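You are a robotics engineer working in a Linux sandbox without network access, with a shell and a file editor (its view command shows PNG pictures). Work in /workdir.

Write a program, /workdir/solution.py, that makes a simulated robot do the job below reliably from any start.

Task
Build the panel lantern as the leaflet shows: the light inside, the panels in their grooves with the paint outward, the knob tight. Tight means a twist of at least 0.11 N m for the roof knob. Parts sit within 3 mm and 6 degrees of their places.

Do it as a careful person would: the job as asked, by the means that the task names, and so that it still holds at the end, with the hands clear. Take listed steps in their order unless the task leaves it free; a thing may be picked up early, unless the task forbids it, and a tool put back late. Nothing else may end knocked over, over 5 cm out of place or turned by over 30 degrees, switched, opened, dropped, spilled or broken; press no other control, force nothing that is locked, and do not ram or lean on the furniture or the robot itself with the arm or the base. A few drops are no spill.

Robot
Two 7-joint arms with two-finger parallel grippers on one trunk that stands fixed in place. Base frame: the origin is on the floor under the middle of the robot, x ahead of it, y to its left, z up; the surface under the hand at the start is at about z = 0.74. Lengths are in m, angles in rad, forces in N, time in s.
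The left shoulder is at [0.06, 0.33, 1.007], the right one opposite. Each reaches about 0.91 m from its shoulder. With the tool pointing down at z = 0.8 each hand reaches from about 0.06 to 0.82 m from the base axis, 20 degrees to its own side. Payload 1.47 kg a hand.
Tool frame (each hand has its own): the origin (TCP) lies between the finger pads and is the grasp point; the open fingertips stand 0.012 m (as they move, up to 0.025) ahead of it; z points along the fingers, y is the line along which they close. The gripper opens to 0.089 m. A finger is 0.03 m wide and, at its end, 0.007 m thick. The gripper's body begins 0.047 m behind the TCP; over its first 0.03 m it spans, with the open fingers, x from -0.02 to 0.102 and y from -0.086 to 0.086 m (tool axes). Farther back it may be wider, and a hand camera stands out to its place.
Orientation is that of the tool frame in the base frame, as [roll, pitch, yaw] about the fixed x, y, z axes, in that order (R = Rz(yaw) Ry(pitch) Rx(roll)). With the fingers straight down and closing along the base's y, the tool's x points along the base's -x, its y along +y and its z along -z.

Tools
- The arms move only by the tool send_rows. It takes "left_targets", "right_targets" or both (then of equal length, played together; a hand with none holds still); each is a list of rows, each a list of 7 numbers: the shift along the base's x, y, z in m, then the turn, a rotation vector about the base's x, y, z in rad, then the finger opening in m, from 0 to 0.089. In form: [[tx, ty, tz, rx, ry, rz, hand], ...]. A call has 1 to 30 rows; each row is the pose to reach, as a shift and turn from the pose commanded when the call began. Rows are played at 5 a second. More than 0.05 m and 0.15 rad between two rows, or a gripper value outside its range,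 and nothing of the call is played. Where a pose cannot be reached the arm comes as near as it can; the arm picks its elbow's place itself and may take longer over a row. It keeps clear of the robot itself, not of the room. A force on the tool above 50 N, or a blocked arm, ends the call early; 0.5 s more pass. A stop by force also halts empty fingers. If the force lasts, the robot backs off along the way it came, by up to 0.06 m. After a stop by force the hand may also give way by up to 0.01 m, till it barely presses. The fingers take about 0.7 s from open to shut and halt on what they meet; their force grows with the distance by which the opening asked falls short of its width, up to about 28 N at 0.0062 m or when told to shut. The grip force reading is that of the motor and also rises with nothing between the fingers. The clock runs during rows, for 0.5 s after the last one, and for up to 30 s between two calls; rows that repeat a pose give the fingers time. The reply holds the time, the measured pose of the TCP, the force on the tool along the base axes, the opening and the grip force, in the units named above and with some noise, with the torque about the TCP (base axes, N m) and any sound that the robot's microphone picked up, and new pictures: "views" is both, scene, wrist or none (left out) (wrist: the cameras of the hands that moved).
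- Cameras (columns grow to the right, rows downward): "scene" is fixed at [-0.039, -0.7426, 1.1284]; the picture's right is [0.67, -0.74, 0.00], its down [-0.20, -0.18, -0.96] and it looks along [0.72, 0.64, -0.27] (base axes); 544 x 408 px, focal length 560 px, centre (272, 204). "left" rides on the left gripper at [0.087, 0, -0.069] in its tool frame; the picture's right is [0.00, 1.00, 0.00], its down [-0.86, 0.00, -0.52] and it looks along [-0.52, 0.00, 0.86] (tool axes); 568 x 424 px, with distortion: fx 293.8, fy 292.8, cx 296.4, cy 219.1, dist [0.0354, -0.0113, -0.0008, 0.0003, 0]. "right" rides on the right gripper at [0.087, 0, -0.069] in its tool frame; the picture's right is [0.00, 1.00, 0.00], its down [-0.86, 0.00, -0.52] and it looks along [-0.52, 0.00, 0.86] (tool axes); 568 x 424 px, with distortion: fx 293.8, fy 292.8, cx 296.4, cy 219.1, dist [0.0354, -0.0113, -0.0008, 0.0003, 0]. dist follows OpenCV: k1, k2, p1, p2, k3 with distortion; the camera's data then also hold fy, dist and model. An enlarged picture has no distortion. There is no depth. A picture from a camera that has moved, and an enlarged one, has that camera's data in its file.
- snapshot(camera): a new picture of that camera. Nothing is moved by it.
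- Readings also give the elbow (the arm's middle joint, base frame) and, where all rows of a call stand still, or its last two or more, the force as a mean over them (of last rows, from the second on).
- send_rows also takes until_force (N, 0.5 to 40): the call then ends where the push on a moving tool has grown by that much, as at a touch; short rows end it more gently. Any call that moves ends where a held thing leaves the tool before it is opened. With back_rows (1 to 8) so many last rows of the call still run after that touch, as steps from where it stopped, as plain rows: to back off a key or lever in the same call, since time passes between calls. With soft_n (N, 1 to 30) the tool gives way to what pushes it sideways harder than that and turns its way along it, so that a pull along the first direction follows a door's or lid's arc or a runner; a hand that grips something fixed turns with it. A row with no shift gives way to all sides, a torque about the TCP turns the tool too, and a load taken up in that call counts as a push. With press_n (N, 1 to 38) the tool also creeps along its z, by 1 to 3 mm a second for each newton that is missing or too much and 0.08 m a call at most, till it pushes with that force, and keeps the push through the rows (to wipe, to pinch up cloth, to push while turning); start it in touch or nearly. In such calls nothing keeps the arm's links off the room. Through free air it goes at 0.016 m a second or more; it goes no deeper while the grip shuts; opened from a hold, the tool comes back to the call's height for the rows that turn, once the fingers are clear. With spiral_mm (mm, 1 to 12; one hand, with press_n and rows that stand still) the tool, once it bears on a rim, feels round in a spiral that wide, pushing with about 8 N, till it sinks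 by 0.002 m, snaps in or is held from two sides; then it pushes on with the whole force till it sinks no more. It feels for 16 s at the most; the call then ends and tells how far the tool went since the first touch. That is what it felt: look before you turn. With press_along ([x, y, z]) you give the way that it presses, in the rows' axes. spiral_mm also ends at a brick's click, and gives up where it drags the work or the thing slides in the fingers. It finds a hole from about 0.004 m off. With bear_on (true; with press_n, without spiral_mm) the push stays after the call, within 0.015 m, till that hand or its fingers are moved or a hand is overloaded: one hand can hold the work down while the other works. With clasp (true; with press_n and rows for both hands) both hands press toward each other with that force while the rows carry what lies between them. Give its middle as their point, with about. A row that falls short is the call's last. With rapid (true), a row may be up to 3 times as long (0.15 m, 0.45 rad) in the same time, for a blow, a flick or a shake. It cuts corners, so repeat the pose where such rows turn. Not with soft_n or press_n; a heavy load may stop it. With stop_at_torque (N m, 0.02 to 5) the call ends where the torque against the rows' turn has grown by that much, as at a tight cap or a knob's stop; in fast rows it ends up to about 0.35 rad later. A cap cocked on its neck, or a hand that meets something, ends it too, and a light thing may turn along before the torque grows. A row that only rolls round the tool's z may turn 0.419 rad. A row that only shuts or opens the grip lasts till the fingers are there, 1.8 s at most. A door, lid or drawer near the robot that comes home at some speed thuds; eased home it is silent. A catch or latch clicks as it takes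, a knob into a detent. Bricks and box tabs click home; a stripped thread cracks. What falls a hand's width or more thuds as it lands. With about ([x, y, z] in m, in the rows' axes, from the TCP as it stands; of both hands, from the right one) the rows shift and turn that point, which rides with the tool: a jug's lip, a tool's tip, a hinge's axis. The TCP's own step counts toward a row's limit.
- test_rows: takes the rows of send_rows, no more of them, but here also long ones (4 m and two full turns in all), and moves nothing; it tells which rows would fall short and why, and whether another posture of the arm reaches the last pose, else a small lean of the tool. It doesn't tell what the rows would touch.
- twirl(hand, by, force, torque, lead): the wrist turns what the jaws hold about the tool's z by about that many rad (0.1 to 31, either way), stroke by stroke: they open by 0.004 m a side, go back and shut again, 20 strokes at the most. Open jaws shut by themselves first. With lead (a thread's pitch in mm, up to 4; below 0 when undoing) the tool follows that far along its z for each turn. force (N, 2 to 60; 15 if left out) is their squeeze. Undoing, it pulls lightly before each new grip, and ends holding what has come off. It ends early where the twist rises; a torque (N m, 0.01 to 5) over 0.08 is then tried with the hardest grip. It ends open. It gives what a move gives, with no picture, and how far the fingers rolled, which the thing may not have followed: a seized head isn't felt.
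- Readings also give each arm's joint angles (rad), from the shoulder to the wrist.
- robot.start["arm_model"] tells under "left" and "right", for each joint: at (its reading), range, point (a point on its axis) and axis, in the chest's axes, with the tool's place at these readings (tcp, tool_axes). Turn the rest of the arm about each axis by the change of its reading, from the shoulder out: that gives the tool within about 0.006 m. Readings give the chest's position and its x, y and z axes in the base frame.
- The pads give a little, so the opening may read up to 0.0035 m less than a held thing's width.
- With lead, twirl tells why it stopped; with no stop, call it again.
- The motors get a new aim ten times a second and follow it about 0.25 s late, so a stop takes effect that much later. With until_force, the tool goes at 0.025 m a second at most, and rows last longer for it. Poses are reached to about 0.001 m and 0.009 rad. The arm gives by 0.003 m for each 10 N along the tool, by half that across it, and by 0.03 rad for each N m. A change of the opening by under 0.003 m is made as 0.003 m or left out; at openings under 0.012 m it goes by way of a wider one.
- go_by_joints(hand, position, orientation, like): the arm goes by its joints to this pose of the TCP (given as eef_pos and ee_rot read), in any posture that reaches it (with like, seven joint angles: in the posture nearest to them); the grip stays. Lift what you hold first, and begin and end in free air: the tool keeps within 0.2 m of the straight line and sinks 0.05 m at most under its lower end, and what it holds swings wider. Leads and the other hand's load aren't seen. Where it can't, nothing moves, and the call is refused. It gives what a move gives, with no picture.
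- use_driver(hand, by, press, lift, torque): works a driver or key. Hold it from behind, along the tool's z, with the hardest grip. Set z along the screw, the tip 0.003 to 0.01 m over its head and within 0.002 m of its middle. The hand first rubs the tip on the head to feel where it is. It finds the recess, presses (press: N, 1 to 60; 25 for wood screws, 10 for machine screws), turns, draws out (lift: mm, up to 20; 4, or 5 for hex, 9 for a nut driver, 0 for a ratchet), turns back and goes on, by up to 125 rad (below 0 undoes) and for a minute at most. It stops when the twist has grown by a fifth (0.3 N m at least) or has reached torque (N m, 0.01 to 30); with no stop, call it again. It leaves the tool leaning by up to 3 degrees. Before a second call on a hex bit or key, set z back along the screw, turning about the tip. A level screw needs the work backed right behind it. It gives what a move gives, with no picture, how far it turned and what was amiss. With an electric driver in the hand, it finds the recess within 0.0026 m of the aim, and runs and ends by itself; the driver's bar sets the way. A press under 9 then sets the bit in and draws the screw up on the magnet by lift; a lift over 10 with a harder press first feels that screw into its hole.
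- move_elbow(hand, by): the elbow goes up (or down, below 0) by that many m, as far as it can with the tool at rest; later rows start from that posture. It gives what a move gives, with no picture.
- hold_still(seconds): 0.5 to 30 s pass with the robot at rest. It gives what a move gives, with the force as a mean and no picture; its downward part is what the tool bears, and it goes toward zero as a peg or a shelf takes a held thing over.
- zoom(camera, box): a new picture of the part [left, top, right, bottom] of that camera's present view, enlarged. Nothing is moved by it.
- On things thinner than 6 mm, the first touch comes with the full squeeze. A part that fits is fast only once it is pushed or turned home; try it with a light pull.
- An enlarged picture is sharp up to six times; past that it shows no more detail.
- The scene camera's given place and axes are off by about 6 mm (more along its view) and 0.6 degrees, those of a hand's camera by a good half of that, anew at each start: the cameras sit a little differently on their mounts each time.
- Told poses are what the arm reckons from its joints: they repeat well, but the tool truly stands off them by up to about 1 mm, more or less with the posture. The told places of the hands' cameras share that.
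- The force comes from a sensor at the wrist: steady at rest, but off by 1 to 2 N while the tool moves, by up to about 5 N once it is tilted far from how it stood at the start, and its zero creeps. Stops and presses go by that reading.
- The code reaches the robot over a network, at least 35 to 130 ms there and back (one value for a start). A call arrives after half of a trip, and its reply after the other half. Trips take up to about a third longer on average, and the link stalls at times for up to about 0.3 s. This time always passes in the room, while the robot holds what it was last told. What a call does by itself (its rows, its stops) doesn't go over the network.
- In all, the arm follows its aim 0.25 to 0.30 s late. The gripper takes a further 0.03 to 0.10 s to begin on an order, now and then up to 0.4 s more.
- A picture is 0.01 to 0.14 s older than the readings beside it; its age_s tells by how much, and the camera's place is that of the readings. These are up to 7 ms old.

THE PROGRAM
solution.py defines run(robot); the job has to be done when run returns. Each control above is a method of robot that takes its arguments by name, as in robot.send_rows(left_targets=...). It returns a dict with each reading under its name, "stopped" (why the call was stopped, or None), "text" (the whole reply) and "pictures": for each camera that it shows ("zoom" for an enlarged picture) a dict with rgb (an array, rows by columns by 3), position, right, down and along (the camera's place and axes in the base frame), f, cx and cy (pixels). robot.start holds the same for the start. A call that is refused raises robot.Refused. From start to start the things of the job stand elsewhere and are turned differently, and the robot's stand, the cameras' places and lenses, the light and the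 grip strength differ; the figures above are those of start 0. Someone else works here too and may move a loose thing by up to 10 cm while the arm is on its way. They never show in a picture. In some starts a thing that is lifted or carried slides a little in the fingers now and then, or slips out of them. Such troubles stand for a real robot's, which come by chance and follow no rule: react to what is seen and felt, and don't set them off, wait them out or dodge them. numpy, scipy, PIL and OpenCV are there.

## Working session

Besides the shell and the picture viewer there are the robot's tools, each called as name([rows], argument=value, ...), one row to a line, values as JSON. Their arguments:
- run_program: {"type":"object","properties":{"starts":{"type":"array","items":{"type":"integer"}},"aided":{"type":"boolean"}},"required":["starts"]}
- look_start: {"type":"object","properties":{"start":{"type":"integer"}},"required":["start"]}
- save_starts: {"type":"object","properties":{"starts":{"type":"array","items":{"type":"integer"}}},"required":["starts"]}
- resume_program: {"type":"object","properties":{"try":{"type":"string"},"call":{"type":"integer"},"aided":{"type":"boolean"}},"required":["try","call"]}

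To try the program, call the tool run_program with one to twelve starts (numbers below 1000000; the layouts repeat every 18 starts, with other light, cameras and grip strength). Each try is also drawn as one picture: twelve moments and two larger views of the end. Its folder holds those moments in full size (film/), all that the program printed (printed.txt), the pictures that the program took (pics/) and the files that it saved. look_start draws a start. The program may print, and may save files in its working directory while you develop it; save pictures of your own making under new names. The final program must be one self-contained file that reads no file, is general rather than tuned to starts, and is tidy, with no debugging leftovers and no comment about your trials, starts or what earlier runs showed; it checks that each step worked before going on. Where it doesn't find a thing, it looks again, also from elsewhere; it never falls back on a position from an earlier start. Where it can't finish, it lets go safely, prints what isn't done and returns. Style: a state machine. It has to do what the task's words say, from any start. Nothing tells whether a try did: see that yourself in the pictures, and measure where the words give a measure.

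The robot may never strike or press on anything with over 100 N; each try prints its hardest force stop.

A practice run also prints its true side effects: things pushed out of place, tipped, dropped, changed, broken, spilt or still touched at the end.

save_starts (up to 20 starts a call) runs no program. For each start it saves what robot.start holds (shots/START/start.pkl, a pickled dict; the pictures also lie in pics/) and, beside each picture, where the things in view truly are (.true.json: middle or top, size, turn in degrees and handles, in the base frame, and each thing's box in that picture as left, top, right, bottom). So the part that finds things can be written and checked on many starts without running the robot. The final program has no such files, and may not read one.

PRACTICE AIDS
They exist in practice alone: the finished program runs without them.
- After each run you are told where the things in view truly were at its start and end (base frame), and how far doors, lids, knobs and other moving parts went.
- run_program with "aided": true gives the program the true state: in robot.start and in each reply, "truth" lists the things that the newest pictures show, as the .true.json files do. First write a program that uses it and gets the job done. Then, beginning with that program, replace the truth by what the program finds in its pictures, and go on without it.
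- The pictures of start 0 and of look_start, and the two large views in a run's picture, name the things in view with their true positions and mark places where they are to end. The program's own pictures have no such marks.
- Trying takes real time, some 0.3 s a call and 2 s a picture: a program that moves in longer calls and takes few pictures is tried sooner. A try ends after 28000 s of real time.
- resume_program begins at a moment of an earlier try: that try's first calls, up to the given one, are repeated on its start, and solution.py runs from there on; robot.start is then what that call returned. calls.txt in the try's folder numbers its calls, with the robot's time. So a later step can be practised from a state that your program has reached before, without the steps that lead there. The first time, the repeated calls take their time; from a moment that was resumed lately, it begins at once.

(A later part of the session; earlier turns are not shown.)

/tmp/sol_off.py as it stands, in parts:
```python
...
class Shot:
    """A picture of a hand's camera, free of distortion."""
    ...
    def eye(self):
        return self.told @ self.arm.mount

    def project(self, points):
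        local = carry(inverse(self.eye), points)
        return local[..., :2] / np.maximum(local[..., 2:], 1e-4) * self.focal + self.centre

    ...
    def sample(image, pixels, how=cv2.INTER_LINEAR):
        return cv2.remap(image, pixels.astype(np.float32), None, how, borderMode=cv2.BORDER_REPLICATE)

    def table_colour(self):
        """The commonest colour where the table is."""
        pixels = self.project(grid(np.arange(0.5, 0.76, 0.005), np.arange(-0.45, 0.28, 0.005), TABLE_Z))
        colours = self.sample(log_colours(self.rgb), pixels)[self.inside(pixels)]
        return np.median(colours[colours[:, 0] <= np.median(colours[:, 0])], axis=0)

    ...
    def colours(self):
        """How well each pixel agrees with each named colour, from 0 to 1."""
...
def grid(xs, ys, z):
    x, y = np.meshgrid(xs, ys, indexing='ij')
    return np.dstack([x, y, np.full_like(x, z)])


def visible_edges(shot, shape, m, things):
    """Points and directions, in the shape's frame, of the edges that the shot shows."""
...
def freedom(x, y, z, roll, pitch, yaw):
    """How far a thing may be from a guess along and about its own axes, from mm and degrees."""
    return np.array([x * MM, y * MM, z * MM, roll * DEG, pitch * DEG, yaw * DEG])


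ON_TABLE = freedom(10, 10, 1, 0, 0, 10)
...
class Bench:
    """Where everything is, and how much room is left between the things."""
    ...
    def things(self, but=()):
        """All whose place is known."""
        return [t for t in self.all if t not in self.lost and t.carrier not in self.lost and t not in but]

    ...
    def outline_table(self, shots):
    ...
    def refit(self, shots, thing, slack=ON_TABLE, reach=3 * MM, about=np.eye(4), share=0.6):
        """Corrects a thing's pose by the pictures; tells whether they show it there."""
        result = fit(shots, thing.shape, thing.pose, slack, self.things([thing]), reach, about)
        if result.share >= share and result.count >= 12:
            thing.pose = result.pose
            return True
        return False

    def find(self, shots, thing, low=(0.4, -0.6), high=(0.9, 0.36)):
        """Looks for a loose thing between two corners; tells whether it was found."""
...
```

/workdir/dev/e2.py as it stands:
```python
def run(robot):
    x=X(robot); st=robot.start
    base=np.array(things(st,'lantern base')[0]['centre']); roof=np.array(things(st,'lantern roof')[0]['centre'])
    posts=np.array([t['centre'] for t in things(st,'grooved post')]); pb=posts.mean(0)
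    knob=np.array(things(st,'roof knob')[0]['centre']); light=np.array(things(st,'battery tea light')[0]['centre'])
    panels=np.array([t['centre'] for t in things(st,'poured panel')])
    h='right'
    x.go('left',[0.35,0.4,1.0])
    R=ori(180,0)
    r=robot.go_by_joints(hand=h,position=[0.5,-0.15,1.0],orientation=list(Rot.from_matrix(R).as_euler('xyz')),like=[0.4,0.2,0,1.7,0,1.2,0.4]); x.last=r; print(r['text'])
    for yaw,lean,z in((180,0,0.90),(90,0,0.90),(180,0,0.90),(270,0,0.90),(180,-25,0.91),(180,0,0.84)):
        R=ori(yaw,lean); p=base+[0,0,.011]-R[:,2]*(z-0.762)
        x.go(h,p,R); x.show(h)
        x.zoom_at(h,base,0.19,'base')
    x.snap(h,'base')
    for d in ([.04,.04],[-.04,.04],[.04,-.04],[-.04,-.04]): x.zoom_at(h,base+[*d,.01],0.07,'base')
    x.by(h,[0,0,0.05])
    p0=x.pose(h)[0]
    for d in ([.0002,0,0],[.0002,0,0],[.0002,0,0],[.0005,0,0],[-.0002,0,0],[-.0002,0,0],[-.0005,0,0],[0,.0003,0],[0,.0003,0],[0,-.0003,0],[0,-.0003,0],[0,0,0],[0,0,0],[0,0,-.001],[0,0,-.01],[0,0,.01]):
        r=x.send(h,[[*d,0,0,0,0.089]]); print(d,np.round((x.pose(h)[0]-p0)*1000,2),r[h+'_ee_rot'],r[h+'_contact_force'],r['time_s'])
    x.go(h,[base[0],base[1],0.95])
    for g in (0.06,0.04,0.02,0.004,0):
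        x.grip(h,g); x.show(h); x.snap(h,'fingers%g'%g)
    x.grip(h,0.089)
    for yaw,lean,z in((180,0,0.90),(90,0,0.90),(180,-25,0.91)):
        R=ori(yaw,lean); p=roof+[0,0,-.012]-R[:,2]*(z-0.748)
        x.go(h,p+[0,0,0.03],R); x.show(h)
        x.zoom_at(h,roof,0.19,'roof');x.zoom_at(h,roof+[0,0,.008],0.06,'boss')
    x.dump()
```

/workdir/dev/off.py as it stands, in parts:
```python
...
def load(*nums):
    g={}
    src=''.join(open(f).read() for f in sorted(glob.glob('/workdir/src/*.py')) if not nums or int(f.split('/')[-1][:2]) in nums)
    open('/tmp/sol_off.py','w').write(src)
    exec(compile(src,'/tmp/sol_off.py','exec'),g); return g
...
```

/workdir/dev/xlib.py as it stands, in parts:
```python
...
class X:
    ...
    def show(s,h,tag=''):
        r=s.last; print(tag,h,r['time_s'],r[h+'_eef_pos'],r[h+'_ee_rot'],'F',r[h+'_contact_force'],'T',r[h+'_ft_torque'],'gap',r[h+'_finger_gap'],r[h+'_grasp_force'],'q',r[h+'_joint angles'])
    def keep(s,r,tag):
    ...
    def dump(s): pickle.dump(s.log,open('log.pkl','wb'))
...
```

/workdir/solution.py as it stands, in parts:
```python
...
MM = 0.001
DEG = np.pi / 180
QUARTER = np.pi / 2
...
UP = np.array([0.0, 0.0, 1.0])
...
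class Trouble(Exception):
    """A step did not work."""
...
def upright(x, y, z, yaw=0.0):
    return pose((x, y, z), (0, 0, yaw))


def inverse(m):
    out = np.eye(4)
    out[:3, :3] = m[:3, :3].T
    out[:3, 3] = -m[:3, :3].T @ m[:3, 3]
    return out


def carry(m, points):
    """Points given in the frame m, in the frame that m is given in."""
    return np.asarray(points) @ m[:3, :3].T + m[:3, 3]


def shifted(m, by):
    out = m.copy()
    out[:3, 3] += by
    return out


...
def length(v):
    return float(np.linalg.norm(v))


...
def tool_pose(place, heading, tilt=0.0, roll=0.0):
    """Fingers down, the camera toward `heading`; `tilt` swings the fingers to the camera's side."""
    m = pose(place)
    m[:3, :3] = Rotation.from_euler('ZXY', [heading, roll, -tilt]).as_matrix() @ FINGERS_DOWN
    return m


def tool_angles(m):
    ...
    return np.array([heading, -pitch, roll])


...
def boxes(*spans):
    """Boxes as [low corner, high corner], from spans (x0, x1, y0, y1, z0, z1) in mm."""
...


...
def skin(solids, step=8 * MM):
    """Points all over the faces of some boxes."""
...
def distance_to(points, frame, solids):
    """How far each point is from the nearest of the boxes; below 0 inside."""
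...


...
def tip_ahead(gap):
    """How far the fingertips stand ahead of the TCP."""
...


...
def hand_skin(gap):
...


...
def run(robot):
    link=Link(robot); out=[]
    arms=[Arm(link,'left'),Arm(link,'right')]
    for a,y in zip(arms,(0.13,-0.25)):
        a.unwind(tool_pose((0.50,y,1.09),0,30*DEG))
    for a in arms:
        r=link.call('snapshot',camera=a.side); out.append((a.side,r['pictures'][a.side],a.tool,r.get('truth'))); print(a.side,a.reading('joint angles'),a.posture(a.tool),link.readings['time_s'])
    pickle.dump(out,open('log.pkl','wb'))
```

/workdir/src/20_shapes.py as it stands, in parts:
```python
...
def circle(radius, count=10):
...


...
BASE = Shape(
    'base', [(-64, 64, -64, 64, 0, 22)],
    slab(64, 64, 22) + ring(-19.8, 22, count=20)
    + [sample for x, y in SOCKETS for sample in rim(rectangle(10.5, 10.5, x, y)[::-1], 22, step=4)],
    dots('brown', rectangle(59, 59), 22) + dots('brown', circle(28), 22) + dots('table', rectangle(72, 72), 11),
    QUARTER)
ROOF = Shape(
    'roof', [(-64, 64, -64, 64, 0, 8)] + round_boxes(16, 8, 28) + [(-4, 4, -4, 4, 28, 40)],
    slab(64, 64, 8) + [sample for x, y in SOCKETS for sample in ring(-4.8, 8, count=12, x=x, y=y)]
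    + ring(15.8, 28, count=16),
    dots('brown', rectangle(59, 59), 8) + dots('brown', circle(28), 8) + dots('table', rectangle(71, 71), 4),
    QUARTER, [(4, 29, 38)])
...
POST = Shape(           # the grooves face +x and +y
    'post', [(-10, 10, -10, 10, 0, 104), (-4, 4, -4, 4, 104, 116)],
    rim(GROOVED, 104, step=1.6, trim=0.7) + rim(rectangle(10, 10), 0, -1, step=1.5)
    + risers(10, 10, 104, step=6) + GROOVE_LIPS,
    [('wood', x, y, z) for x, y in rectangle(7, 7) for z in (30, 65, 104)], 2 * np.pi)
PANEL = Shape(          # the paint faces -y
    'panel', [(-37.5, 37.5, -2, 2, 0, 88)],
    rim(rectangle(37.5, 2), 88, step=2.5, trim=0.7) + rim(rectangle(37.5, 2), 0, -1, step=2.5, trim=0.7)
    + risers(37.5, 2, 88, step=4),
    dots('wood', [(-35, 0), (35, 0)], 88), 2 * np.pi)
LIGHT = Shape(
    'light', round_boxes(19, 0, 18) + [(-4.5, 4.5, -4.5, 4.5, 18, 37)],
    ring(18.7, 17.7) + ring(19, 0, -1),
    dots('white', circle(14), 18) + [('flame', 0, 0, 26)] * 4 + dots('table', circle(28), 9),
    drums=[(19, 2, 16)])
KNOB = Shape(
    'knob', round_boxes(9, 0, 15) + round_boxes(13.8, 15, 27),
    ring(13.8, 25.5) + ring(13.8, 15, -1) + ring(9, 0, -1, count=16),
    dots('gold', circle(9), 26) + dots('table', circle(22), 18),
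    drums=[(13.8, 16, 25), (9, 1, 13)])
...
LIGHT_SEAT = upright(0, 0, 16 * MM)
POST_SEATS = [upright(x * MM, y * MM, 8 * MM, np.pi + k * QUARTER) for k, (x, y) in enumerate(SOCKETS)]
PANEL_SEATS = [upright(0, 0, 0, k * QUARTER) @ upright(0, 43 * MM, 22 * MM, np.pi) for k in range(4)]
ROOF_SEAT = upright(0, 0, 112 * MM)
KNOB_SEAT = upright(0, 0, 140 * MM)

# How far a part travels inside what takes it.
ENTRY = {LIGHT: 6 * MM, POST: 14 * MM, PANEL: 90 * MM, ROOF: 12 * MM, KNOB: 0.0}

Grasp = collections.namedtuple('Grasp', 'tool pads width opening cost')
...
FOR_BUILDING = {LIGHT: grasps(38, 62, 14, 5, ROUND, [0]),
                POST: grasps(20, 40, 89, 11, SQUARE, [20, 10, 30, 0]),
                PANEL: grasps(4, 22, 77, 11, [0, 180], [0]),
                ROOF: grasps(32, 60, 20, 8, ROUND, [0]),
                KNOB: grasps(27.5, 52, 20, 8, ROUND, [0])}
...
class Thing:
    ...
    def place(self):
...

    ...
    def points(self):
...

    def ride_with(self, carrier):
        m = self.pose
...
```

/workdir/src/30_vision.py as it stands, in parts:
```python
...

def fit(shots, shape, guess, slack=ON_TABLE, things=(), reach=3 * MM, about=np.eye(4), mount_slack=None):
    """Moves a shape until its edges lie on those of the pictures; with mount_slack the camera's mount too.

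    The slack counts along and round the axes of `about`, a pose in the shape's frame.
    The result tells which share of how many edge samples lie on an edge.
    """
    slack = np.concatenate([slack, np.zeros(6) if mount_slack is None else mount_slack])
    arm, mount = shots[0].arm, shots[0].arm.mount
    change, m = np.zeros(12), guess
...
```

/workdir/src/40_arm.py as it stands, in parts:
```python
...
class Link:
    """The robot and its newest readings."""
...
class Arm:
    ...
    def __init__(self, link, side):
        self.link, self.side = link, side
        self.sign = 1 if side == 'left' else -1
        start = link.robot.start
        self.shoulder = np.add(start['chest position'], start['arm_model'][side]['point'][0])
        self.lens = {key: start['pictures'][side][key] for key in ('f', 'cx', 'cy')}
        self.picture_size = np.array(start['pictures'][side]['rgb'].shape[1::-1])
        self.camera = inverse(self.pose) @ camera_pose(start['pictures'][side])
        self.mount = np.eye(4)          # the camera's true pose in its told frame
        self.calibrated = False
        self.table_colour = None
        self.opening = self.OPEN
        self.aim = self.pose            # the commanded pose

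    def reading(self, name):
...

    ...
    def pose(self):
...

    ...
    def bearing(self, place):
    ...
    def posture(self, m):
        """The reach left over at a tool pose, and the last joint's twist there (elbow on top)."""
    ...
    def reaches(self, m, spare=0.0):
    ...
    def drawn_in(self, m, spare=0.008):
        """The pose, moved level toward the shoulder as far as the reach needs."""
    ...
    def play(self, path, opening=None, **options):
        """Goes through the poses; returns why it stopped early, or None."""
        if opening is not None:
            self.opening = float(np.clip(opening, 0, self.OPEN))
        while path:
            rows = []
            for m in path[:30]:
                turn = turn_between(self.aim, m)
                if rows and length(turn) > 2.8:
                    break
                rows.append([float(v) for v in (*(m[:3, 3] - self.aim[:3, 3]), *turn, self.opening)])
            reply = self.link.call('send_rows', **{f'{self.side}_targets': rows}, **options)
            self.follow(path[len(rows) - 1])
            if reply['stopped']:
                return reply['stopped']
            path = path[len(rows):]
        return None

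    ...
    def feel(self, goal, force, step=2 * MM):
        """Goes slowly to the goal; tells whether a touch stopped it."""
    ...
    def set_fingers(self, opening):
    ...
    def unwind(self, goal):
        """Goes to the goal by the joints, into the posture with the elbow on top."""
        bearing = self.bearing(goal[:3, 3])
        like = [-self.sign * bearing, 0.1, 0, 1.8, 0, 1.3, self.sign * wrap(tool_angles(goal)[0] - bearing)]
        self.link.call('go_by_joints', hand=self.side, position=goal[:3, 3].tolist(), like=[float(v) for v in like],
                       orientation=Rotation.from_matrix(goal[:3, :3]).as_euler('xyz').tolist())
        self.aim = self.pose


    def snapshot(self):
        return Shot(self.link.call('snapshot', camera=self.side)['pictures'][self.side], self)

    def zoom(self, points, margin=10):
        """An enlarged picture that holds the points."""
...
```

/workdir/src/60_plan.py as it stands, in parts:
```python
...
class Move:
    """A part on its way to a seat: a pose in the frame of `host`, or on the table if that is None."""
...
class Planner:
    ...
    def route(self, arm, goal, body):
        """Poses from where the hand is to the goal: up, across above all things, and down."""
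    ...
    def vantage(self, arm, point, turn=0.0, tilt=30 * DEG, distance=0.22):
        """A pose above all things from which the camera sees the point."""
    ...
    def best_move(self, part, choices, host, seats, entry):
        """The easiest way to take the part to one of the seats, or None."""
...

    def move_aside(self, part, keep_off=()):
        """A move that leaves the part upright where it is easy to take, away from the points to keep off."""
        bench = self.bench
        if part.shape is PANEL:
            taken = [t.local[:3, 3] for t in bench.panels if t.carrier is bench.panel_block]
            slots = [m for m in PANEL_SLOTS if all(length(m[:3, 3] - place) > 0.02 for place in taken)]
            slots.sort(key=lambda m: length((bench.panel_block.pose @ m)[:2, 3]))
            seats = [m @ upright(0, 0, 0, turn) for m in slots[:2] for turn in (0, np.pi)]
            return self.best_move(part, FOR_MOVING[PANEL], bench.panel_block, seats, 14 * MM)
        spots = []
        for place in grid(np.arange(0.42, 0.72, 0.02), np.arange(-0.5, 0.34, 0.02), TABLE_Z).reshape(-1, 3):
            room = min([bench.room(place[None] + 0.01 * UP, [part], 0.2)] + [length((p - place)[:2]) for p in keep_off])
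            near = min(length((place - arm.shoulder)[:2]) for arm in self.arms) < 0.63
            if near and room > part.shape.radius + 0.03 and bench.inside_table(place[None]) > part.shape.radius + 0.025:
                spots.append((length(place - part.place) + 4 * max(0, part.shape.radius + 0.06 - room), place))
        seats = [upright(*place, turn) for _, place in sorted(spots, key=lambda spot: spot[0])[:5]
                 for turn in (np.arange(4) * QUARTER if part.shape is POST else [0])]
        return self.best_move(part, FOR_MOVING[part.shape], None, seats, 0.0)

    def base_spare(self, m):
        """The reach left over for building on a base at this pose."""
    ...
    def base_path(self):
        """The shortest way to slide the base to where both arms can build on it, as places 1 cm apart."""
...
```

```bash
cd /workdir && cat > src/70_job.py <<'EOF'

# ---------------------------------------------------------------- the job

State = enum.Enum('State', 'SURVEY ARRANGE DRAG CHOOSE PICK ALIGN INSERT SCREW RELEASE CHECK RECOVER FINISH END')
Step = collections.namedtuple('Step', 'name parts host seat')

STANDING = freedom(1.5, 1.5, 0.5, 1, 1, 3)          # a part in a block or in the lantern
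HELD = {LIGHT: freedom(2, 0.4, 1, 0.5, 1, 0), POST: freedom(3, 0.4, 1, 0.3, 1.5, 0.4),
        PANEL: freedom(2, 0.4, 0.7, 0.3, 1, 0.4), ROOF: freedom(2, 0.5, 1, 1, 2, 3), KNOB: freedom(2, 0.4, 1, 0.5, 1, 0)}


class Job:
    MOST_TROUBLES = 14

    def __init__(self, robot):
        self.link = Link(robot)
        self.arms = [Arm(self.link, 'left'), Arm(self.link, 'right')]
        self.bench = bench = Bench()
        self.planner = Planner(bench, self.arms)
        self.steps = ([Step('the light', [bench.light], bench.base, LIGHT_SEAT)]
                      + [Step(f'post {k + 1}', bench.posts, bench.base, m) for k, m in enumerate(POST_SEATS)]
                      + [Step(f'panel {k + 1}', bench.panels, bench.base, m) for k, m in enumerate(PANEL_SEATS)]
                      + [Step('the roof', [bench.roof], bench.base, ROOF_SEAT),
                         Step('the knob', [bench.knob], bench.roof, KNOB_SEAT)])
        self.state = State.SURVEY
        self.move = None
        self.troubles = 0

    def run(self):
        while self.state is not State.END:
            try:
                self.state = getattr(self, self.state.name.lower())()
            except Trouble as trouble:
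                print(f'{self.state.name}: {trouble}')
                self.troubles += 1
                self.state = State.RECOVER if self.troubles <= self.MOST_TROUBLES else State.FINISH

    # ------------------------------------------------------------ getting about

    def body(self, arm):
        """Points of the hand and of what it holds, in the tool frame."""
        held = [carry(t.local, t.shape.skin) for t in self.bench.all if t.carrier is arm]
        return np.concatenate([hand_skin(arm.opening)] + held)

    def travel(self, arm, goal):
        arm.move(*self.planner.route(arm, goal, self.body(arm)))
        arm.parked = False

    def park(self, arm):
        if not arm.parked:
            self.travel(arm, tool_pose((0.38, arm.sign * 0.42, 1.08), 0, 30 * DEG))
            arm.parked = True

    def take_turn(self, arm):
        """Gets the other arm out of the way."""
        for other in self.arms:
            if other is not arm:
                self.park(other)
        return arm

    def nearest_arm(self, thing):
        return self.take_turn(min(self.arms, key=lambda arm: length(thing.place - arm.shoulder)))

    # ------------------------------------------------------------ looking

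    def overview(self, ahead=0.0, aside=0.0):
        """One picture from each hand, high above the table."""
        shots = []
        for arm, y in zip(self.arms, (0.13, -0.25)):
            view = arm.drawn_in(tool_pose((0.51 + ahead, y + arm.sign * aside, 1.11), 0, 30 * DEG))
            if arm.table_colour is None:
                arm.unwind(view)
            else:
                self.travel(arm, view)
            shots.append(arm.snapshot())
            if arm.table_colour is None:
                arm.table_colour = shots[-1].table_colour()
        return shots

    def calibrate(self, arm, overview):
        """Finds how the camera sits on the hand, from several views of the base."""
        bench, base, shots = self.bench, self.bench.base, []
        arm.mount = np.eye(4)
        if not bench.find([overview], base) and base.carrier is None and not self.arms[1].calibrated:
            raise Trouble('the base is not seen')
        self.take_turn(arm)
        for turn, tilt, distance in ((0, 30, 0.24), (50, 35, 0.22), (90, 5, 0.24), (-45, 30, 0.32), (-90, 10, 0.24)):
            self.travel(arm, self.planner.vantage(arm, base.place, turn * DEG, tilt * DEG, distance))
            shots.append(arm.zoom(base.points, 20))
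            result = fit(shots, BASE, base.pose, ON_TABLE, bench.things([base]), 8 * MM,
                         mount_slack=freedom(2, 2, 2, 1, 1, 1))
            if result.share < 0.65:
                raise Trouble(f'the {arm.side} camera does not show the base where it should be')
            base.pose = result.pose
        arm.calibrated = True

    def survey(self):
        bench = self.bench
        for ahead, aside in ((0, 0), (0.07, 0.06), (-0.05, 0.14)):
            shots = self.overview(ahead, aside)
            for shot in shots[::-1]:
                if not shot.arm.calibrated:
                    self.calibrate(shot.arm, shot)
            if bench.table is None:
                bench.outline_table(shots)
            loose = [t for t in bench.all if t.carrier is None]
            for thing in loose:
                if thing not in bench.lost and thing is not bench.leaflet and not bench.refit(shots, thing, share=0.65):
                    bench.lost.add(thing)
            for thing in loose:
                if thing in bench.lost:
                    bench.find(shots, thing)
            if not bench.lost:
                return State.ALIGN if self.move else State.ARRANGE
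        raise Trouble('not found: ' + ', '.join(t.shape.name for t in bench.lost))

    def study(self, part):
        """Looks at a part from near by: where it is, and how its grooves or its paint face."""
        bench, arm = self.bench, self.nearest_arm(part)
        holder = part.carrier or part
        middle = carry(part.pose, (0, 0, 0.6 * part.shape.height))
        self.travel(arm, self.planner.vantage(arm, middle, tilt=(55 if part.shape is PANEL else 30) * DEG))
        if not bench.refit([arm.zoom(holder.points, 20)], holder, reach=5 * MM):
            raise Trouble(f'the {holder.shape.name} is not where it was')
        if part.shape is POST:
            shot = arm.zoom(carry(part.pose, skin(boxes((-14, 14, -14, 14, 70, 116)))))
            start = fit([shot], POST, part.pose, STANDING, bench.things([part])).pose
            fits = sorted((fit([shot], POST, start @ upright(0, 0, 0, k * QUARTER), STANDING, bench.things([part]), MM)
                           for k in range(4)), key=lambda f: -f.share)
            if fits[0].share < 0.65 or fits[0].share - fits[1].share < 0.04:
                raise Trouble('the grooves of a post are not seen')
            part.pose = fits[0].pose
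        if part.shape is PANEL:
            shot = arm.zoom(part.points)
            face = carry(part.pose, grid(np.arange(-30, 31, 3) * MM, [0.0], 0.0) + np.arange(60, 85, 3)[:, None] * MM * UP)
            painted = shot.sample(shot.colours['wood'], shot.project(face)).mean() < 0.5
            if painted != (carry(inverse(part.pose), shot.eye[:3, 3])[1] < 0):
                part.pose = part.pose @ upright(0, 0, 0, np.pi)

    def look_at_held(self, shot):
        """Measures how the part sits in the fingers."""
        move = self.move
        part, others = move.part, self.bench.things([move.part])
        result = fit([shot], part.shape, shot.tool @ move.hold, HELD[part.shape], others, 2 * MM, move.grasp.pads)
        if result.share < 0.6:
            raise Trouble(f'the {part.shape.name} is not seen in the fingers')
        part.pose = result.pose

    def look_at_seat(self, shot):
        """Measures where the part has to go."""
        move, bench = self.move, self.bench
        if move.host is None:
            return move.seat
        if not bench.refit([shot], move.host, freedom(2, 2, 0.7, 0, 0, 2), 2 * MM):
            raise Trouble(f'the {move.host.shape.name} is not where it was')
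        target = move.target
        if move.part.shape is PANEL and move.host is bench.base:
            grooves = []
            for side in (-1, 1):
                post = min(bench.posts, key=lambda t: length(t.place - carry(target, (side * 43 * MM, 0, 0))))
                bench.refit([shot], post, freedom(0.5, 0.5, 0.2, 0.4, 0.4, 1.5), 1.2 * MM)
                grooves.append(min(carry(post.pose, np.array([(6, 0, 104), (0, 6, 104)]) * MM),
                                   key=lambda p: length((p - target[:3, 3])[:2])))
            (x, y, _), (dx, dy, _) = np.mean(grooves, axis=0), grooves[1] - grooves[0]
            target = upright(x, y, target[2, 3], np.arctan2(dy, dx))
        return target

    # ------------------------------------------------------------ bringing the base within reach

    def arrange(self):
        bench, planner = self.bench, self.planner
        if planner.base_spare(bench.base.pose) > 0.006:
            return State.CHOOSE
        swept = np.concatenate([bench.base.points[::7] + place - bench.base.place for place in planner.base_path()])
        for thing in (bench.light, bench.knob):
            if thing.carrier is None and distance_to(swept, thing.pose, thing.shape.solids).min() < 0.015:
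                self.study(thing)
                self.move = planner.move_aside(thing, swept)
                if self.move is None:
                    raise Trouble(f'the {thing.shape.name} is in the way of the base')
                return State.PICK
        return State.DRAG

    def drag(self):
        """Slides the base by shut fingers in its recess."""
        bench, base, arm = self.bench, self.bench.base, self.nearest_arm(self.bench.base)
        path = self.planner.base_path()

        def in_recess(place, tilt):
            m = tool_pose(place + UP * (16 * MM + 9 * MM * np.sin(tilt)), arm.bearing(base.place), tilt)
            return shifted(m, -tip_ahead(0) * m[:3, 2])

        tilt = next((t for t in (0, 10 * DEG, 20 * DEG) if arm.reaches(shifted(in_recess(base.place, t), 0.04 * UP), 0.004)),
                    30 * DEG)
        arm.opening = 0.0
        self.travel(arm, shifted(in_recess(base.place, tilt), 0.04 * UP))
        if not bench.refit([arm.zoom(base.points, 20)], base):
            raise Trouble('the base is not where it was')
        floor = in_recess(base.place, tilt)
        arm.move(shifted(floor, 0.012 * UP))
        if not arm.feel(shifted(floor, -4 * MM * UP), 4) or arm.pose[2, 3] > floor[2, 3] + 3 * MM:
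            raise Trouble('the fingers did not find the recess')
        start, way = shifted(arm.aim, 2 * MM * UP), path[-1] - path[0]
        places = path + [path[-1] + 7 * MM * way / length(way)]
        if arm.play([shifted(start, place - path[0]) for place in places], until_force=10):
            raise Trouble('the base does not slide')
        arm.move(shifted(arm.aim, 0.04 * UP - 4 * MM * way / length(way)))
        base.pose = shifted(base.pose, way)
        self.travel(arm, self.planner.vantage(arm, base.place))
        if not bench.find([arm.snapshot()], base, base.place[:2] - 0.03, base.place[:2] + 0.03):
            raise Trouble('the base is not seen after sliding it')
        return State.ARRANGE

    # ------------------------------------------------------------ one part after the other

    def choose(self):
        if not self.steps:
            return State.FINISH
        step = self.steps[0]
        part = min((t for t in step.parts if t.carrier is not step.host),
                   key=lambda t: min(length(t.place - arm.shoulder) for arm in self.arms))
        self.study(part)
        self.move = (self.planner.best_move(part, FOR_BUILDING[part.shape], step.host, [step.seat], ENTRY[part.shape])
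                     or self.planner.move_aside(part))
        if self.move is None:
            raise Trouble(f'there is no way to take the {part.shape.name}')
        return State.PICK

    def pick(self):
        move = self.move
        part, grasp, arm = move.part, move.grasp, self.take_turn(move.arm)
        arm.opening = grasp.opening
        self.travel(arm, arm.drawn_in(shifted(part.pose @ grasp.tool, 0.04 * UP), 0.003))
        slack = STANDING if part.carrier else freedom(5, 5, 0.5, 0, 0, 5)
        if not self.bench.refit([arm.zoom(part.points)], part, slack):
            raise Trouble(f'the {part.shape.name} is not where it was')
        goal = part.pose @ grasp.tool
        arm.move(shifted(goal, 0.025 * UP))
        if arm.feel(goal, 6, 5 * MM):
            raise Trouble(f'the fingers met something on the way to the {part.shape.name}')
        arm.set_fingers(0)
        if not -4.5 * MM < arm.gap - grasp.width < 2 * MM or arm.gap < 0.4 * MM:
            raise Trouble(f'the {part.shape.name} is not between the fingers')
        part.carrier, part.local = arm, move.hold
        arm.move(shifted(arm.aim, 0.022 * UP), step=8 * MM)
        return State.ALIGN

    def align(self):
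        """Brings the part just above its seat, by pictures that show both."""
        move = self.move
        part, arm = move.part, self.take_turn(move.arm)
        hover = shifted(move.target @ inverse(part.local), (move.entry + 0.016) * UP)
        if length((hover - arm.aim)[:2, 3]) > 0.01:
            self.travel(arm, arm.drawn_in(hover, 0.002))
        for _ in range(4):
            around = carry(move.target, skin(boxes((-50, 50, -50, 50, 0, 0))) + move.entry * UP)
            shot = arm.zoom(np.concatenate([part.points, around]))
            self.look_at_held(shot)
            move.goal = self.look_at_seat(shot) @ inverse(part.local)
            hover = shifted(move.goal, (move.entry + 2.5 * MM) * UP)
            off = carry(hover @ part.local, part.shape.skin) - part.points
            if np.abs(off[:, :2]).max() < 1.0 * MM and np.abs(off[:, 2]).max() < 3 * MM:
                break
            arm.move(shifted(hover, max(0, arm.aim[2, 3] - hover[2, 3]) * UP), hover)
        return State.SCREW if move.host is self.bench.roof else State.INSERT

    def insert(self):
        move, arm = self.move, self.move.arm
        arm.move(shifted(move.goal, (move.entry + 2 * MM) * UP))
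        touched = arm.feel(shifted(move.goal, (move.entry - 4 * MM) * UP), 3, 1 * MM)
        if not touched:
            touched = arm.feel(shifted(move.goal, -4 * MM * UP), 6, 3 * MM)
        if touched and arm.pose[2, 3] - move.goal[2, 3] < 2.5 * MM:
            return State.RELEASE
        move.tries += 1
        arm.move(shifted(move.goal, (move.entry + 2.5 * MM) * UP), step=8 * MM)
        if move.tries > 10:
            raise Trouble(f'the {move.part.shape.name} does not go in')
        return State.ALIGN

    def screw(self):
        raise Trouble('not written')

    def release(self):
        move = self.move
        part, arm = move.part, move.arm
        if part.shape is POST and move.host is self.bench.base:
            outward = move.target[:3, :3] @ (-1, -1, 0)
            arm.move(shifted(arm.aim, 0.8 * MM * outward + 0.5 * MM * UP))
        part.ride_with(move.host)
        arm.set_fingers(move.grasp.width + 0.014)
        arm.move(shifted(arm.aim, 0.025 * UP), step=0.012)
        return State.CHECK

    def check(self):
        """Sees that the part has stayed in its seat."""
        move, bench, arm = self.move, self.bench, self.move.arm
        part, self.move = move.part, None
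        part.local = move.seat
        self.travel(arm, self.planner.vantage(arm, carry(part.pose, (0, 0, part.shape.height)), distance=0.18))
        shot = arm.zoom(np.concatenate([part.points, (move.host or part).points]))
        if move.host:
            bench.refit([shot], move.host)
        if not bench.refit([shot], part, STANDING):
            raise Trouble(f'the {part.shape.name} is not seen in its place')
        if move.host is self.steps[0].host and part in self.steps[0].parts:
            self.steps.pop(0)
        return State.ARRANGE

    def recover(self):
        return State.FINISH

    def finish(self):
        for arm in self.arms:
            self.park(arm)
        print('Not done: ' + ', '.join(step.name for step in self.steps) if self.steps else 'The lantern is built.')
        return State.END


def run(robot):
    Job(robot).run()
EOF
python3 - <<'EOF'
p='/workdir/src/20_shapes.py'; s=open(p).read()
s=s.replace("KNOB_SEAT = upright(0, 0, 140 * MM)","KNOB_SEAT = upright(0, 0, 28 * MM)").replace("KNOB: 0.0}","KNOB: 12 * MM}")
open(p,'w').write(s)
p='/workdir/src/40_arm.py'; s=open(p).read()
s=s.replace("        self.calibrated = False\n","        self.calibrated = self.parked = False\n")
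open(p,'w').write(s)
p='/workdir/src/60_plan.py'; s=open(p).read()
s=s.replace("[length((p - place)[:2]) for p in keep_off])","[np.hypot(*(keep_off - place).T[:2]).min(initial=1)])").replace("keep_off=()):","keep_off=np.zeros((0, 3))):")
open(p,'w').write(s)
EOF
cat > dev/debug.py <<'EOF'


# ================= development only
import pickle, base64, traceback, sys
_LOG=open('log.txt','w'); _J=[None]; _N=[0]; _SH=[0]; _SNAP=[]; _TRUTH=[None]; _FITS=[]
def log(*a):
    j=_J[0]; print('%3d %6.1f'%(_N[0],j.link.readings['time_s'] if j else 0),*a,file=_LOG,flush=True)
def _p(m,ref=None):
    if ref is not None: m=inverse(ref)@m
    return '(%.2f %.2f %.2f | %.2f %.2f %.2f)'%(*(m[:3,3]*1000),*np.degrees(Rotation.from_matrix(m[:3,:3]).as_rotvec()))
_call=Link.call
def call(self,name,**kw):
    r=_call(self,name,**kw); _N[0]+=1
    if r.get('truth'): _TRUTH[0]=r['truth']
    if name not in('zoom','snapshot'):
        side=kw.get('hand') or ('left' if 'left_targets' in kw else 'right')
        a=_J[0].arms[side=='right']; m=a.pose; q=a.reading('joint angles')
        o={k:v for k,v in kw.items() if 'targets' not in k and k not in('position','orientation','like','hand')}
        log('  ',name[:5],side[0],len(kw.get(side+'_targets',[])),o or '','at %.1f %.1f %.1f'%tuple(m[:3,3]*1000),'h/t/r %.1f %.1f %.1f'%tuple(np.degrees(tool_angles(m))),'F',a.reading('contact_force'),'Tz',a.reading('ft_torque')[2],'gap %.1f'%(a.gap*1000),'q3 %.2f q7 %.2f/%.2f'%(q[2],q[6],a.posture(m)[1]),('STOP '+r['stopped']) if r['stopped'] else '')
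        if name=='twirl' or 'press_n' in kw or 'stop_at_torque' in kw: log('     ',r['text'].replace('\n',' ; ')[:400])
        for k,v in r.items():
            if 'sound' in k and v: log('   SOUND',v)
    return r
Link.call=call
_shot=Shot.__init__
def shot_init(self,picture,arm):
    _shot(self,picture,arm); self.n=_N[0]; self.marks={}
    _flush(); _FITS.append(self)
Shot.__init__=shot_init
def _flush():
    for s in _FITS[-3:]:
        if not s.marks or getattr(s,'drawn',None)==list(map(id,s.marks.values())): continue
        k=2; im=cv2.resize(s.rgb[...,::-1].astype(np.uint8),None,fx=k,fy=k,interpolation=cv2.INTER_CUBIC)
        for px in s.marks.values():
            for p in px: cv2.circle(im,tuple(np.round(((p+.5)*k-.5)*16).astype(int).tolist()),16,(0,0,255),-1,cv2.LINE_AA,4)
        cv2.putText(im,str(s.n),(5,25),0,.8,(255,255,255),2)
        cv2.imwrite('ov_%03d.jpg'%s.n,im,[1,85]); s.drawn=list(map(id,s.marks.values()))
    del _FITS[:-3]
_fit=fit
def fit(shots,shape,guess,slack=ON_TABLE,things=(),*a,**kw):
    r=_fit(shots,shape,guess,slack,things,*a,**kw)
    log('    fit',shape.name,[s.n for s in shots],'share %.2f n %d'%(r.share,r.count),'d',_p(r.pose,guess),'at %.1f %.1f %.1f'%tuple(r.pose[:3,3]*1000),('mount '+_p(shots[0].arm.mount)) if 'mount_slack' in kw else '')
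    for s in shots:
        key=(shape.name,tuple(np.round(r.pose[:2,3]/0.03)))
        if r.share>=getattr(s,'best',{}).get(key,0):
            s.best={**getattr(s,'best',{}),key:r.share}
            s.marks[key]=s.project(carry(r.pose,visible_edges(s,shape,r.pose,things)[0]))
    return r
def _dump(j):
    T=j.bench.all+j.arms; ix=lambda t:None if t is None else T.index(t); m=j.move
    return dict(call=_N[0],state=j.state.name,things=[(ix(t.carrier),t.local.copy(),t in j.bench.lost) for t in j.bench.all],table=j.bench.table,steps=len(j.steps),
        arms=[{k:v for k,v in vars(a).items() if k!='link'} for a in j.arms],
        move=m and dict(vars(m),part=ix(m.part),arm=ix(m.arm),host=ix(m.host),grasp=tuple(m.grasp)))
def _restore(robot,d):
    class R: start=dict(robot.start,**{'arm_model':{s:dict(point=[[0,0,0]]) for s in('left','right')},'pictures':{s:dict(f=1,cx=0,cy=0,rgb=np.zeros((2,2,3)),position=[0,0,0],right=[1,0,0],down=[0,1,0],along=[0,0,1]) for s in('left','right')}})
    j=Job(R); j.link.robot=robot; T=j.bench.all+j.arms; ob=lambda i:None if i is None else T[i]
    j.bench.lost=set(); j.bench.table=d['table']; j.state=State[d['state']]; j.steps=j.steps[len(j.steps)-d['steps']:]
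    for t,(c,l,lost) in zip(j.bench.all,d['things']):
        t.carrier,t.local=ob(c),l
        if lost: j.bench.lost.add(t)
    for a,v in zip(j.arms,d['arms']): vars(a).update(v)
    if d['move']:
        m=d['move']; j.move=Move(ob(m['part']),ob(m['arm']),Grasp(*m['grasp']),ob(m['host']),m['seat'],m['entry'])
        vars(j.move).update({k:v for k,v in m.items() if k not in('part','arm','host','grasp')})
    _N[0]=d['call']; return j
def _wrap(name):
    f=getattr(Job,name)
    def g(self):
        _SNAP.append(pickle.dumps(_dump(self))); pickle.dump(_SNAP,open('states.pkl','wb'))
        m=self.move
        log(name.upper(),self.steps[0].name if self.steps else '',('%s %s try %d'%(m.arm.side,m.part.shape.name,m.tries)) if m else '')
        try: return f(self)
        except Trouble as t: log('TROUBLE',t); raise
        finally: _flush()
    setattr(Job,name,g)
for _s in State:
    if _s is not State.END: _wrap(_s.name.lower())
RESUME=None
def run(robot):
    j=_J[0]=_restore(robot,pickle.loads(base64.b64decode(RESUME))) if RESUME else Job(robot)
    try: j.run()
    except Exception: log(traceback.format_exc()); print(traceback.format_exc()[-600:])
    log('END')
EOF
cat > build.py <<'EOF'
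"""build.py final | dev [RUN CALL [STATE]] [+extra.py]"""
import sys,glob,pickle,base64
src=''.join(open(f).read() for f in sorted(glob.glob('/workdir/src/*.py')))
args=[a for a in sys.argv[1:] if a[0]!='+']
if args[0]=='dev':
    src+=open('/workdir/dev/debug.py').read()
    if len(args)>1:
        S=[s for s in pickle.load(open(f'/workdir/runs/{args[1]}/states.pkl','rb')) if pickle.loads(s)['call']==int(args[2]) and (len(args)<4 or pickle.loads(s)['state']==args[3])]
        print([pickle.loads(s)['state'] for s in S])
        src=src.replace('RESUME=None','RESUME=%r'%base64.b64encode(S[0]).decode())
    for a in sys.argv[1:]:
        if a[0]=='+': src+='\n'+open(a[1:]).read()
compile(src,'s','exec'); open('/workdir/solution.py','w').write(src)
EOF
python3 build.py dev
```

```text
(no output)
```

run_program(starts=[3,0,14], aided=true)

```text
start 3: the program ran to its end; ended at 65 s after 29 calls; force stops 0; side effects: none; picture: runs/009_start3/film.png
truly, at the start (base frame, m): lantern base middle [0.574, -0.025, 0.751], turned 171.0 degrees; battery tea light middle [0.723, 0.277, 0.758], turned 86.0 degrees; grooved post middle [0.633, -0.183, 0.806], turned -90.0 degrees; grooved post middle [0.633, -0.243, 0.806], turned 90.0 degrees; grooved post middle [0.693, -0.183, 0.806], turned 0.0 degrees; grooved post middle [0.693, -0.243, 0.806], turned -180.0 degrees; poured panel middle [0.499, 0.188, 0.792], turned -102.0 degrees; poured panel middle [0.545, 0.178, 0.792], turned -102.0 degrees; poured panel middle [0.587, 0.169, 0.792], turned -102.0 degrees; poured panel middle [0.633, 0.16, 0.792], turned -102.0 degrees; lantern roof middle [0.565, -0.362, 0.76], turned -14.0 degrees; roof knob middle [0.729, -0.324, 0.754],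 turned 134.0 degrees; slotted block middle [0.566, 0.174, 0.751], turned -102.0 degrees; post block middle [0.663, -0.213, 0.752], turned -90.0 degrees
truly, at the end (base frame, m): lantern base middle [0.574, -0.025, 0.751], turned 171.0 degrees; battery tea light middle [0.723, 0.277, 0.758], turned 86.0 degrees; grooved post middle [0.633, -0.183, 0.806], turned -90.0 degrees; grooved post middle [0.633, -0.243, 0.806], turned 90.0 degrees; grooved post middle [0.693, -0.183, 0.806], turned 0.0 degrees; grooved post middle [0.693, -0.243, 0.806], turned -180.0 degrees; poured panel middle [0.499, 0.188, 0.792], turned -102.0 degrees; poured panel middle [0.545, 0.178, 0.792], turned -102.0 degrees; poured panel middle [0.587, 0.169, 0.792], turned -102.0 degrees; poured panel middle [0.633, 0.16, 0.792], turned -102.0 degrees; lantern roof middle [0.565, -0.362, 0.76], turned -14.0 degrees; roof knob middle [0.729, -0.324, 0.754], turned 134.0 degrees
CHOOSE: the light is not where it was
Not done: the light, post 1, post 2, post 3, post 4, panel 1, panel 2, panel 3, panel 4, the roof, the knob

start 0: the program ran to its end; ended at 85 s after 40 calls; force stops 0; side effects: lantern knob is still touched; picture: runs/009_start0/film.png
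truly, at the start (base frame, m): lantern base middle [0.704, -0.036, 0.751], turned 178.0 degrees; battery tea light middle [0.614, 0.244, 0.758], turned 39.0 degrees; grooved post middle [0.673, -0.194, 0.806], turned -82.0 degrees; grooved post middle [0.681, -0.253, 0.806], turned 98.0 degrees; grooved post middle [0.733, -0.186, 0.806], turned 8.0 degrees; grooved post middle [0.741, -0.245, 0.806], turned -172.0 degrees; poured panel middle [0.537, 0.118, 0.792], turned -81.0 degrees; poured panel middle [0.584, 0.126, 0.792], turned -81.0 degrees; poured panel middle [0.626, 0.133, 0.792], turned -81.0 degrees; poured panel middle [0.673, 0.14, 0.792], turned -81.0 degrees; lantern roof middle [0.657, -0.386, 0.76], turned 26.0 degrees; roof knob middle [0.549, -0.041, 0.754], turned -74.0 degrees; slotted block middle [0.605, 0.129, 0.751], turned -81.0 degrees; post block middle [0.707, -0.22, 0.752], turned -82.0 degrees
truly, at the end (base frame, m): lantern base middle [0.704, -0.036, 0.751], turned 178.0 degrees; battery tea light middle [0.614, 0.244, 0.758], turned 39.0 degrees; grooved post middle [0.673, -0.194, 0.806], turned -82.0 degrees; grooved post middle [0.681, -0.253, 0.806], turned 98.0 degrees; grooved post middle [0.733, -0.186, 0.806], turned 8.0 degrees; grooved post middle [0.741, -0.245, 0.806], turned -172.0 degrees; poured panel middle [0.537, 0.118, 0.792], turned -81.0 degrees; poured panel middle [0.584, 0.126, 0.792], turned -81.0 degrees; poured panel middle [0.626, 0.133, 0.792], turned -81.0 degrees; poured panel middle [0.673, 0.14, 0.792], turned -81.0 degrees; lantern roof middle [0.657, -0.386, 0.76], turned 26.0 degrees; roof knob middle [0.391, -0.42, 1.053], turned -99.0 degrees
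ALIGN: the knob is not seen in the fingers
Not done: the light, post 1, post 2, post 3, post 4, panel 1, panel 2, panel 3, panel 4, the roof, the knob

start 14: the program ran to its end; ended at 96 s after 51 calls; force stops 0; side effects: none; picture: runs/009_start14/film.png
truly, at the start (base frame, m): lantern base middle [0.508, -0.018, 0.751], turned 83.0 degrees; battery tea light middle [0.69, -0.009, 0.758], turned 163.0 degrees; grooved post middle [0.627, -0.076, 0.806], turned -98.0 degrees; grooved post middle [0.619, -0.135, 0.806], turned 82.0 degrees; grooved post middle [0.686, -0.084, 0.806], turned -8.0 degrees; grooved post middle [0.678, -0.143, 0.806], turned 172.0 degrees; poured panel middle [0.518, 0.204, 0.792], turned -106.0 degrees; poured panel middle [0.563, 0.191, 0.792], turned -106.0 degrees; poured panel middle [0.604, 0.18, 0.792], turned -106.0 degrees; poured panel middle [0.65, 0.167, 0.792], turned -106.0 degrees; lantern roof middle [0.496, -0.192, 0.76], turned -89.0 degrees; roof knob middle [0.759, -0.339, 0.754], turned 71.0 degrees; slotted block middle [0.584, 0.186, 0.751], turned -106.0 degrees; post block middle [0.652, -0.11, 0.752], turned -98.0 degrees
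truly, at the end (base frame, m): lantern base middle [0.508, -0.018, 0.751], turned 83.0 degrees; battery tea light middle [0.509, -0.018, 0.774], turned 154.0 degrees; grooved post middle [0.627, -0.076, 0.806], turned -98.0 degrees; grooved post middle [0.619, -0.135, 0.806], turned 82.0 degrees; grooved post middle [0.686, -0.084, 0.806], turned -8.0 degrees; grooved post middle [0.678, -0.143, 0.806], turned 172.0 degrees; poured panel middle [0.518, 0.204, 0.792], turned -106.0 degrees; poured panel middle [0.563, 0.191, 0.792], turned -106.0 degrees; poured panel middle [0.604, 0.18, 0.792], turned -106.0 degrees; poured panel middle [0.65, 0.167, 0.792], turned -106.0 degrees; lantern roof middle [0.496, -0.192, 0.76], turned -89.0 degrees; roof knob middle [0.759, -0.339, 0.754], turned 71.0 degrees
CHECK: the light is not seen in its place
Not done: the light, post 1, post 2, post 3, post 4, panel 1, panel 2, panel 3, panel 4, the roof, the knob
```

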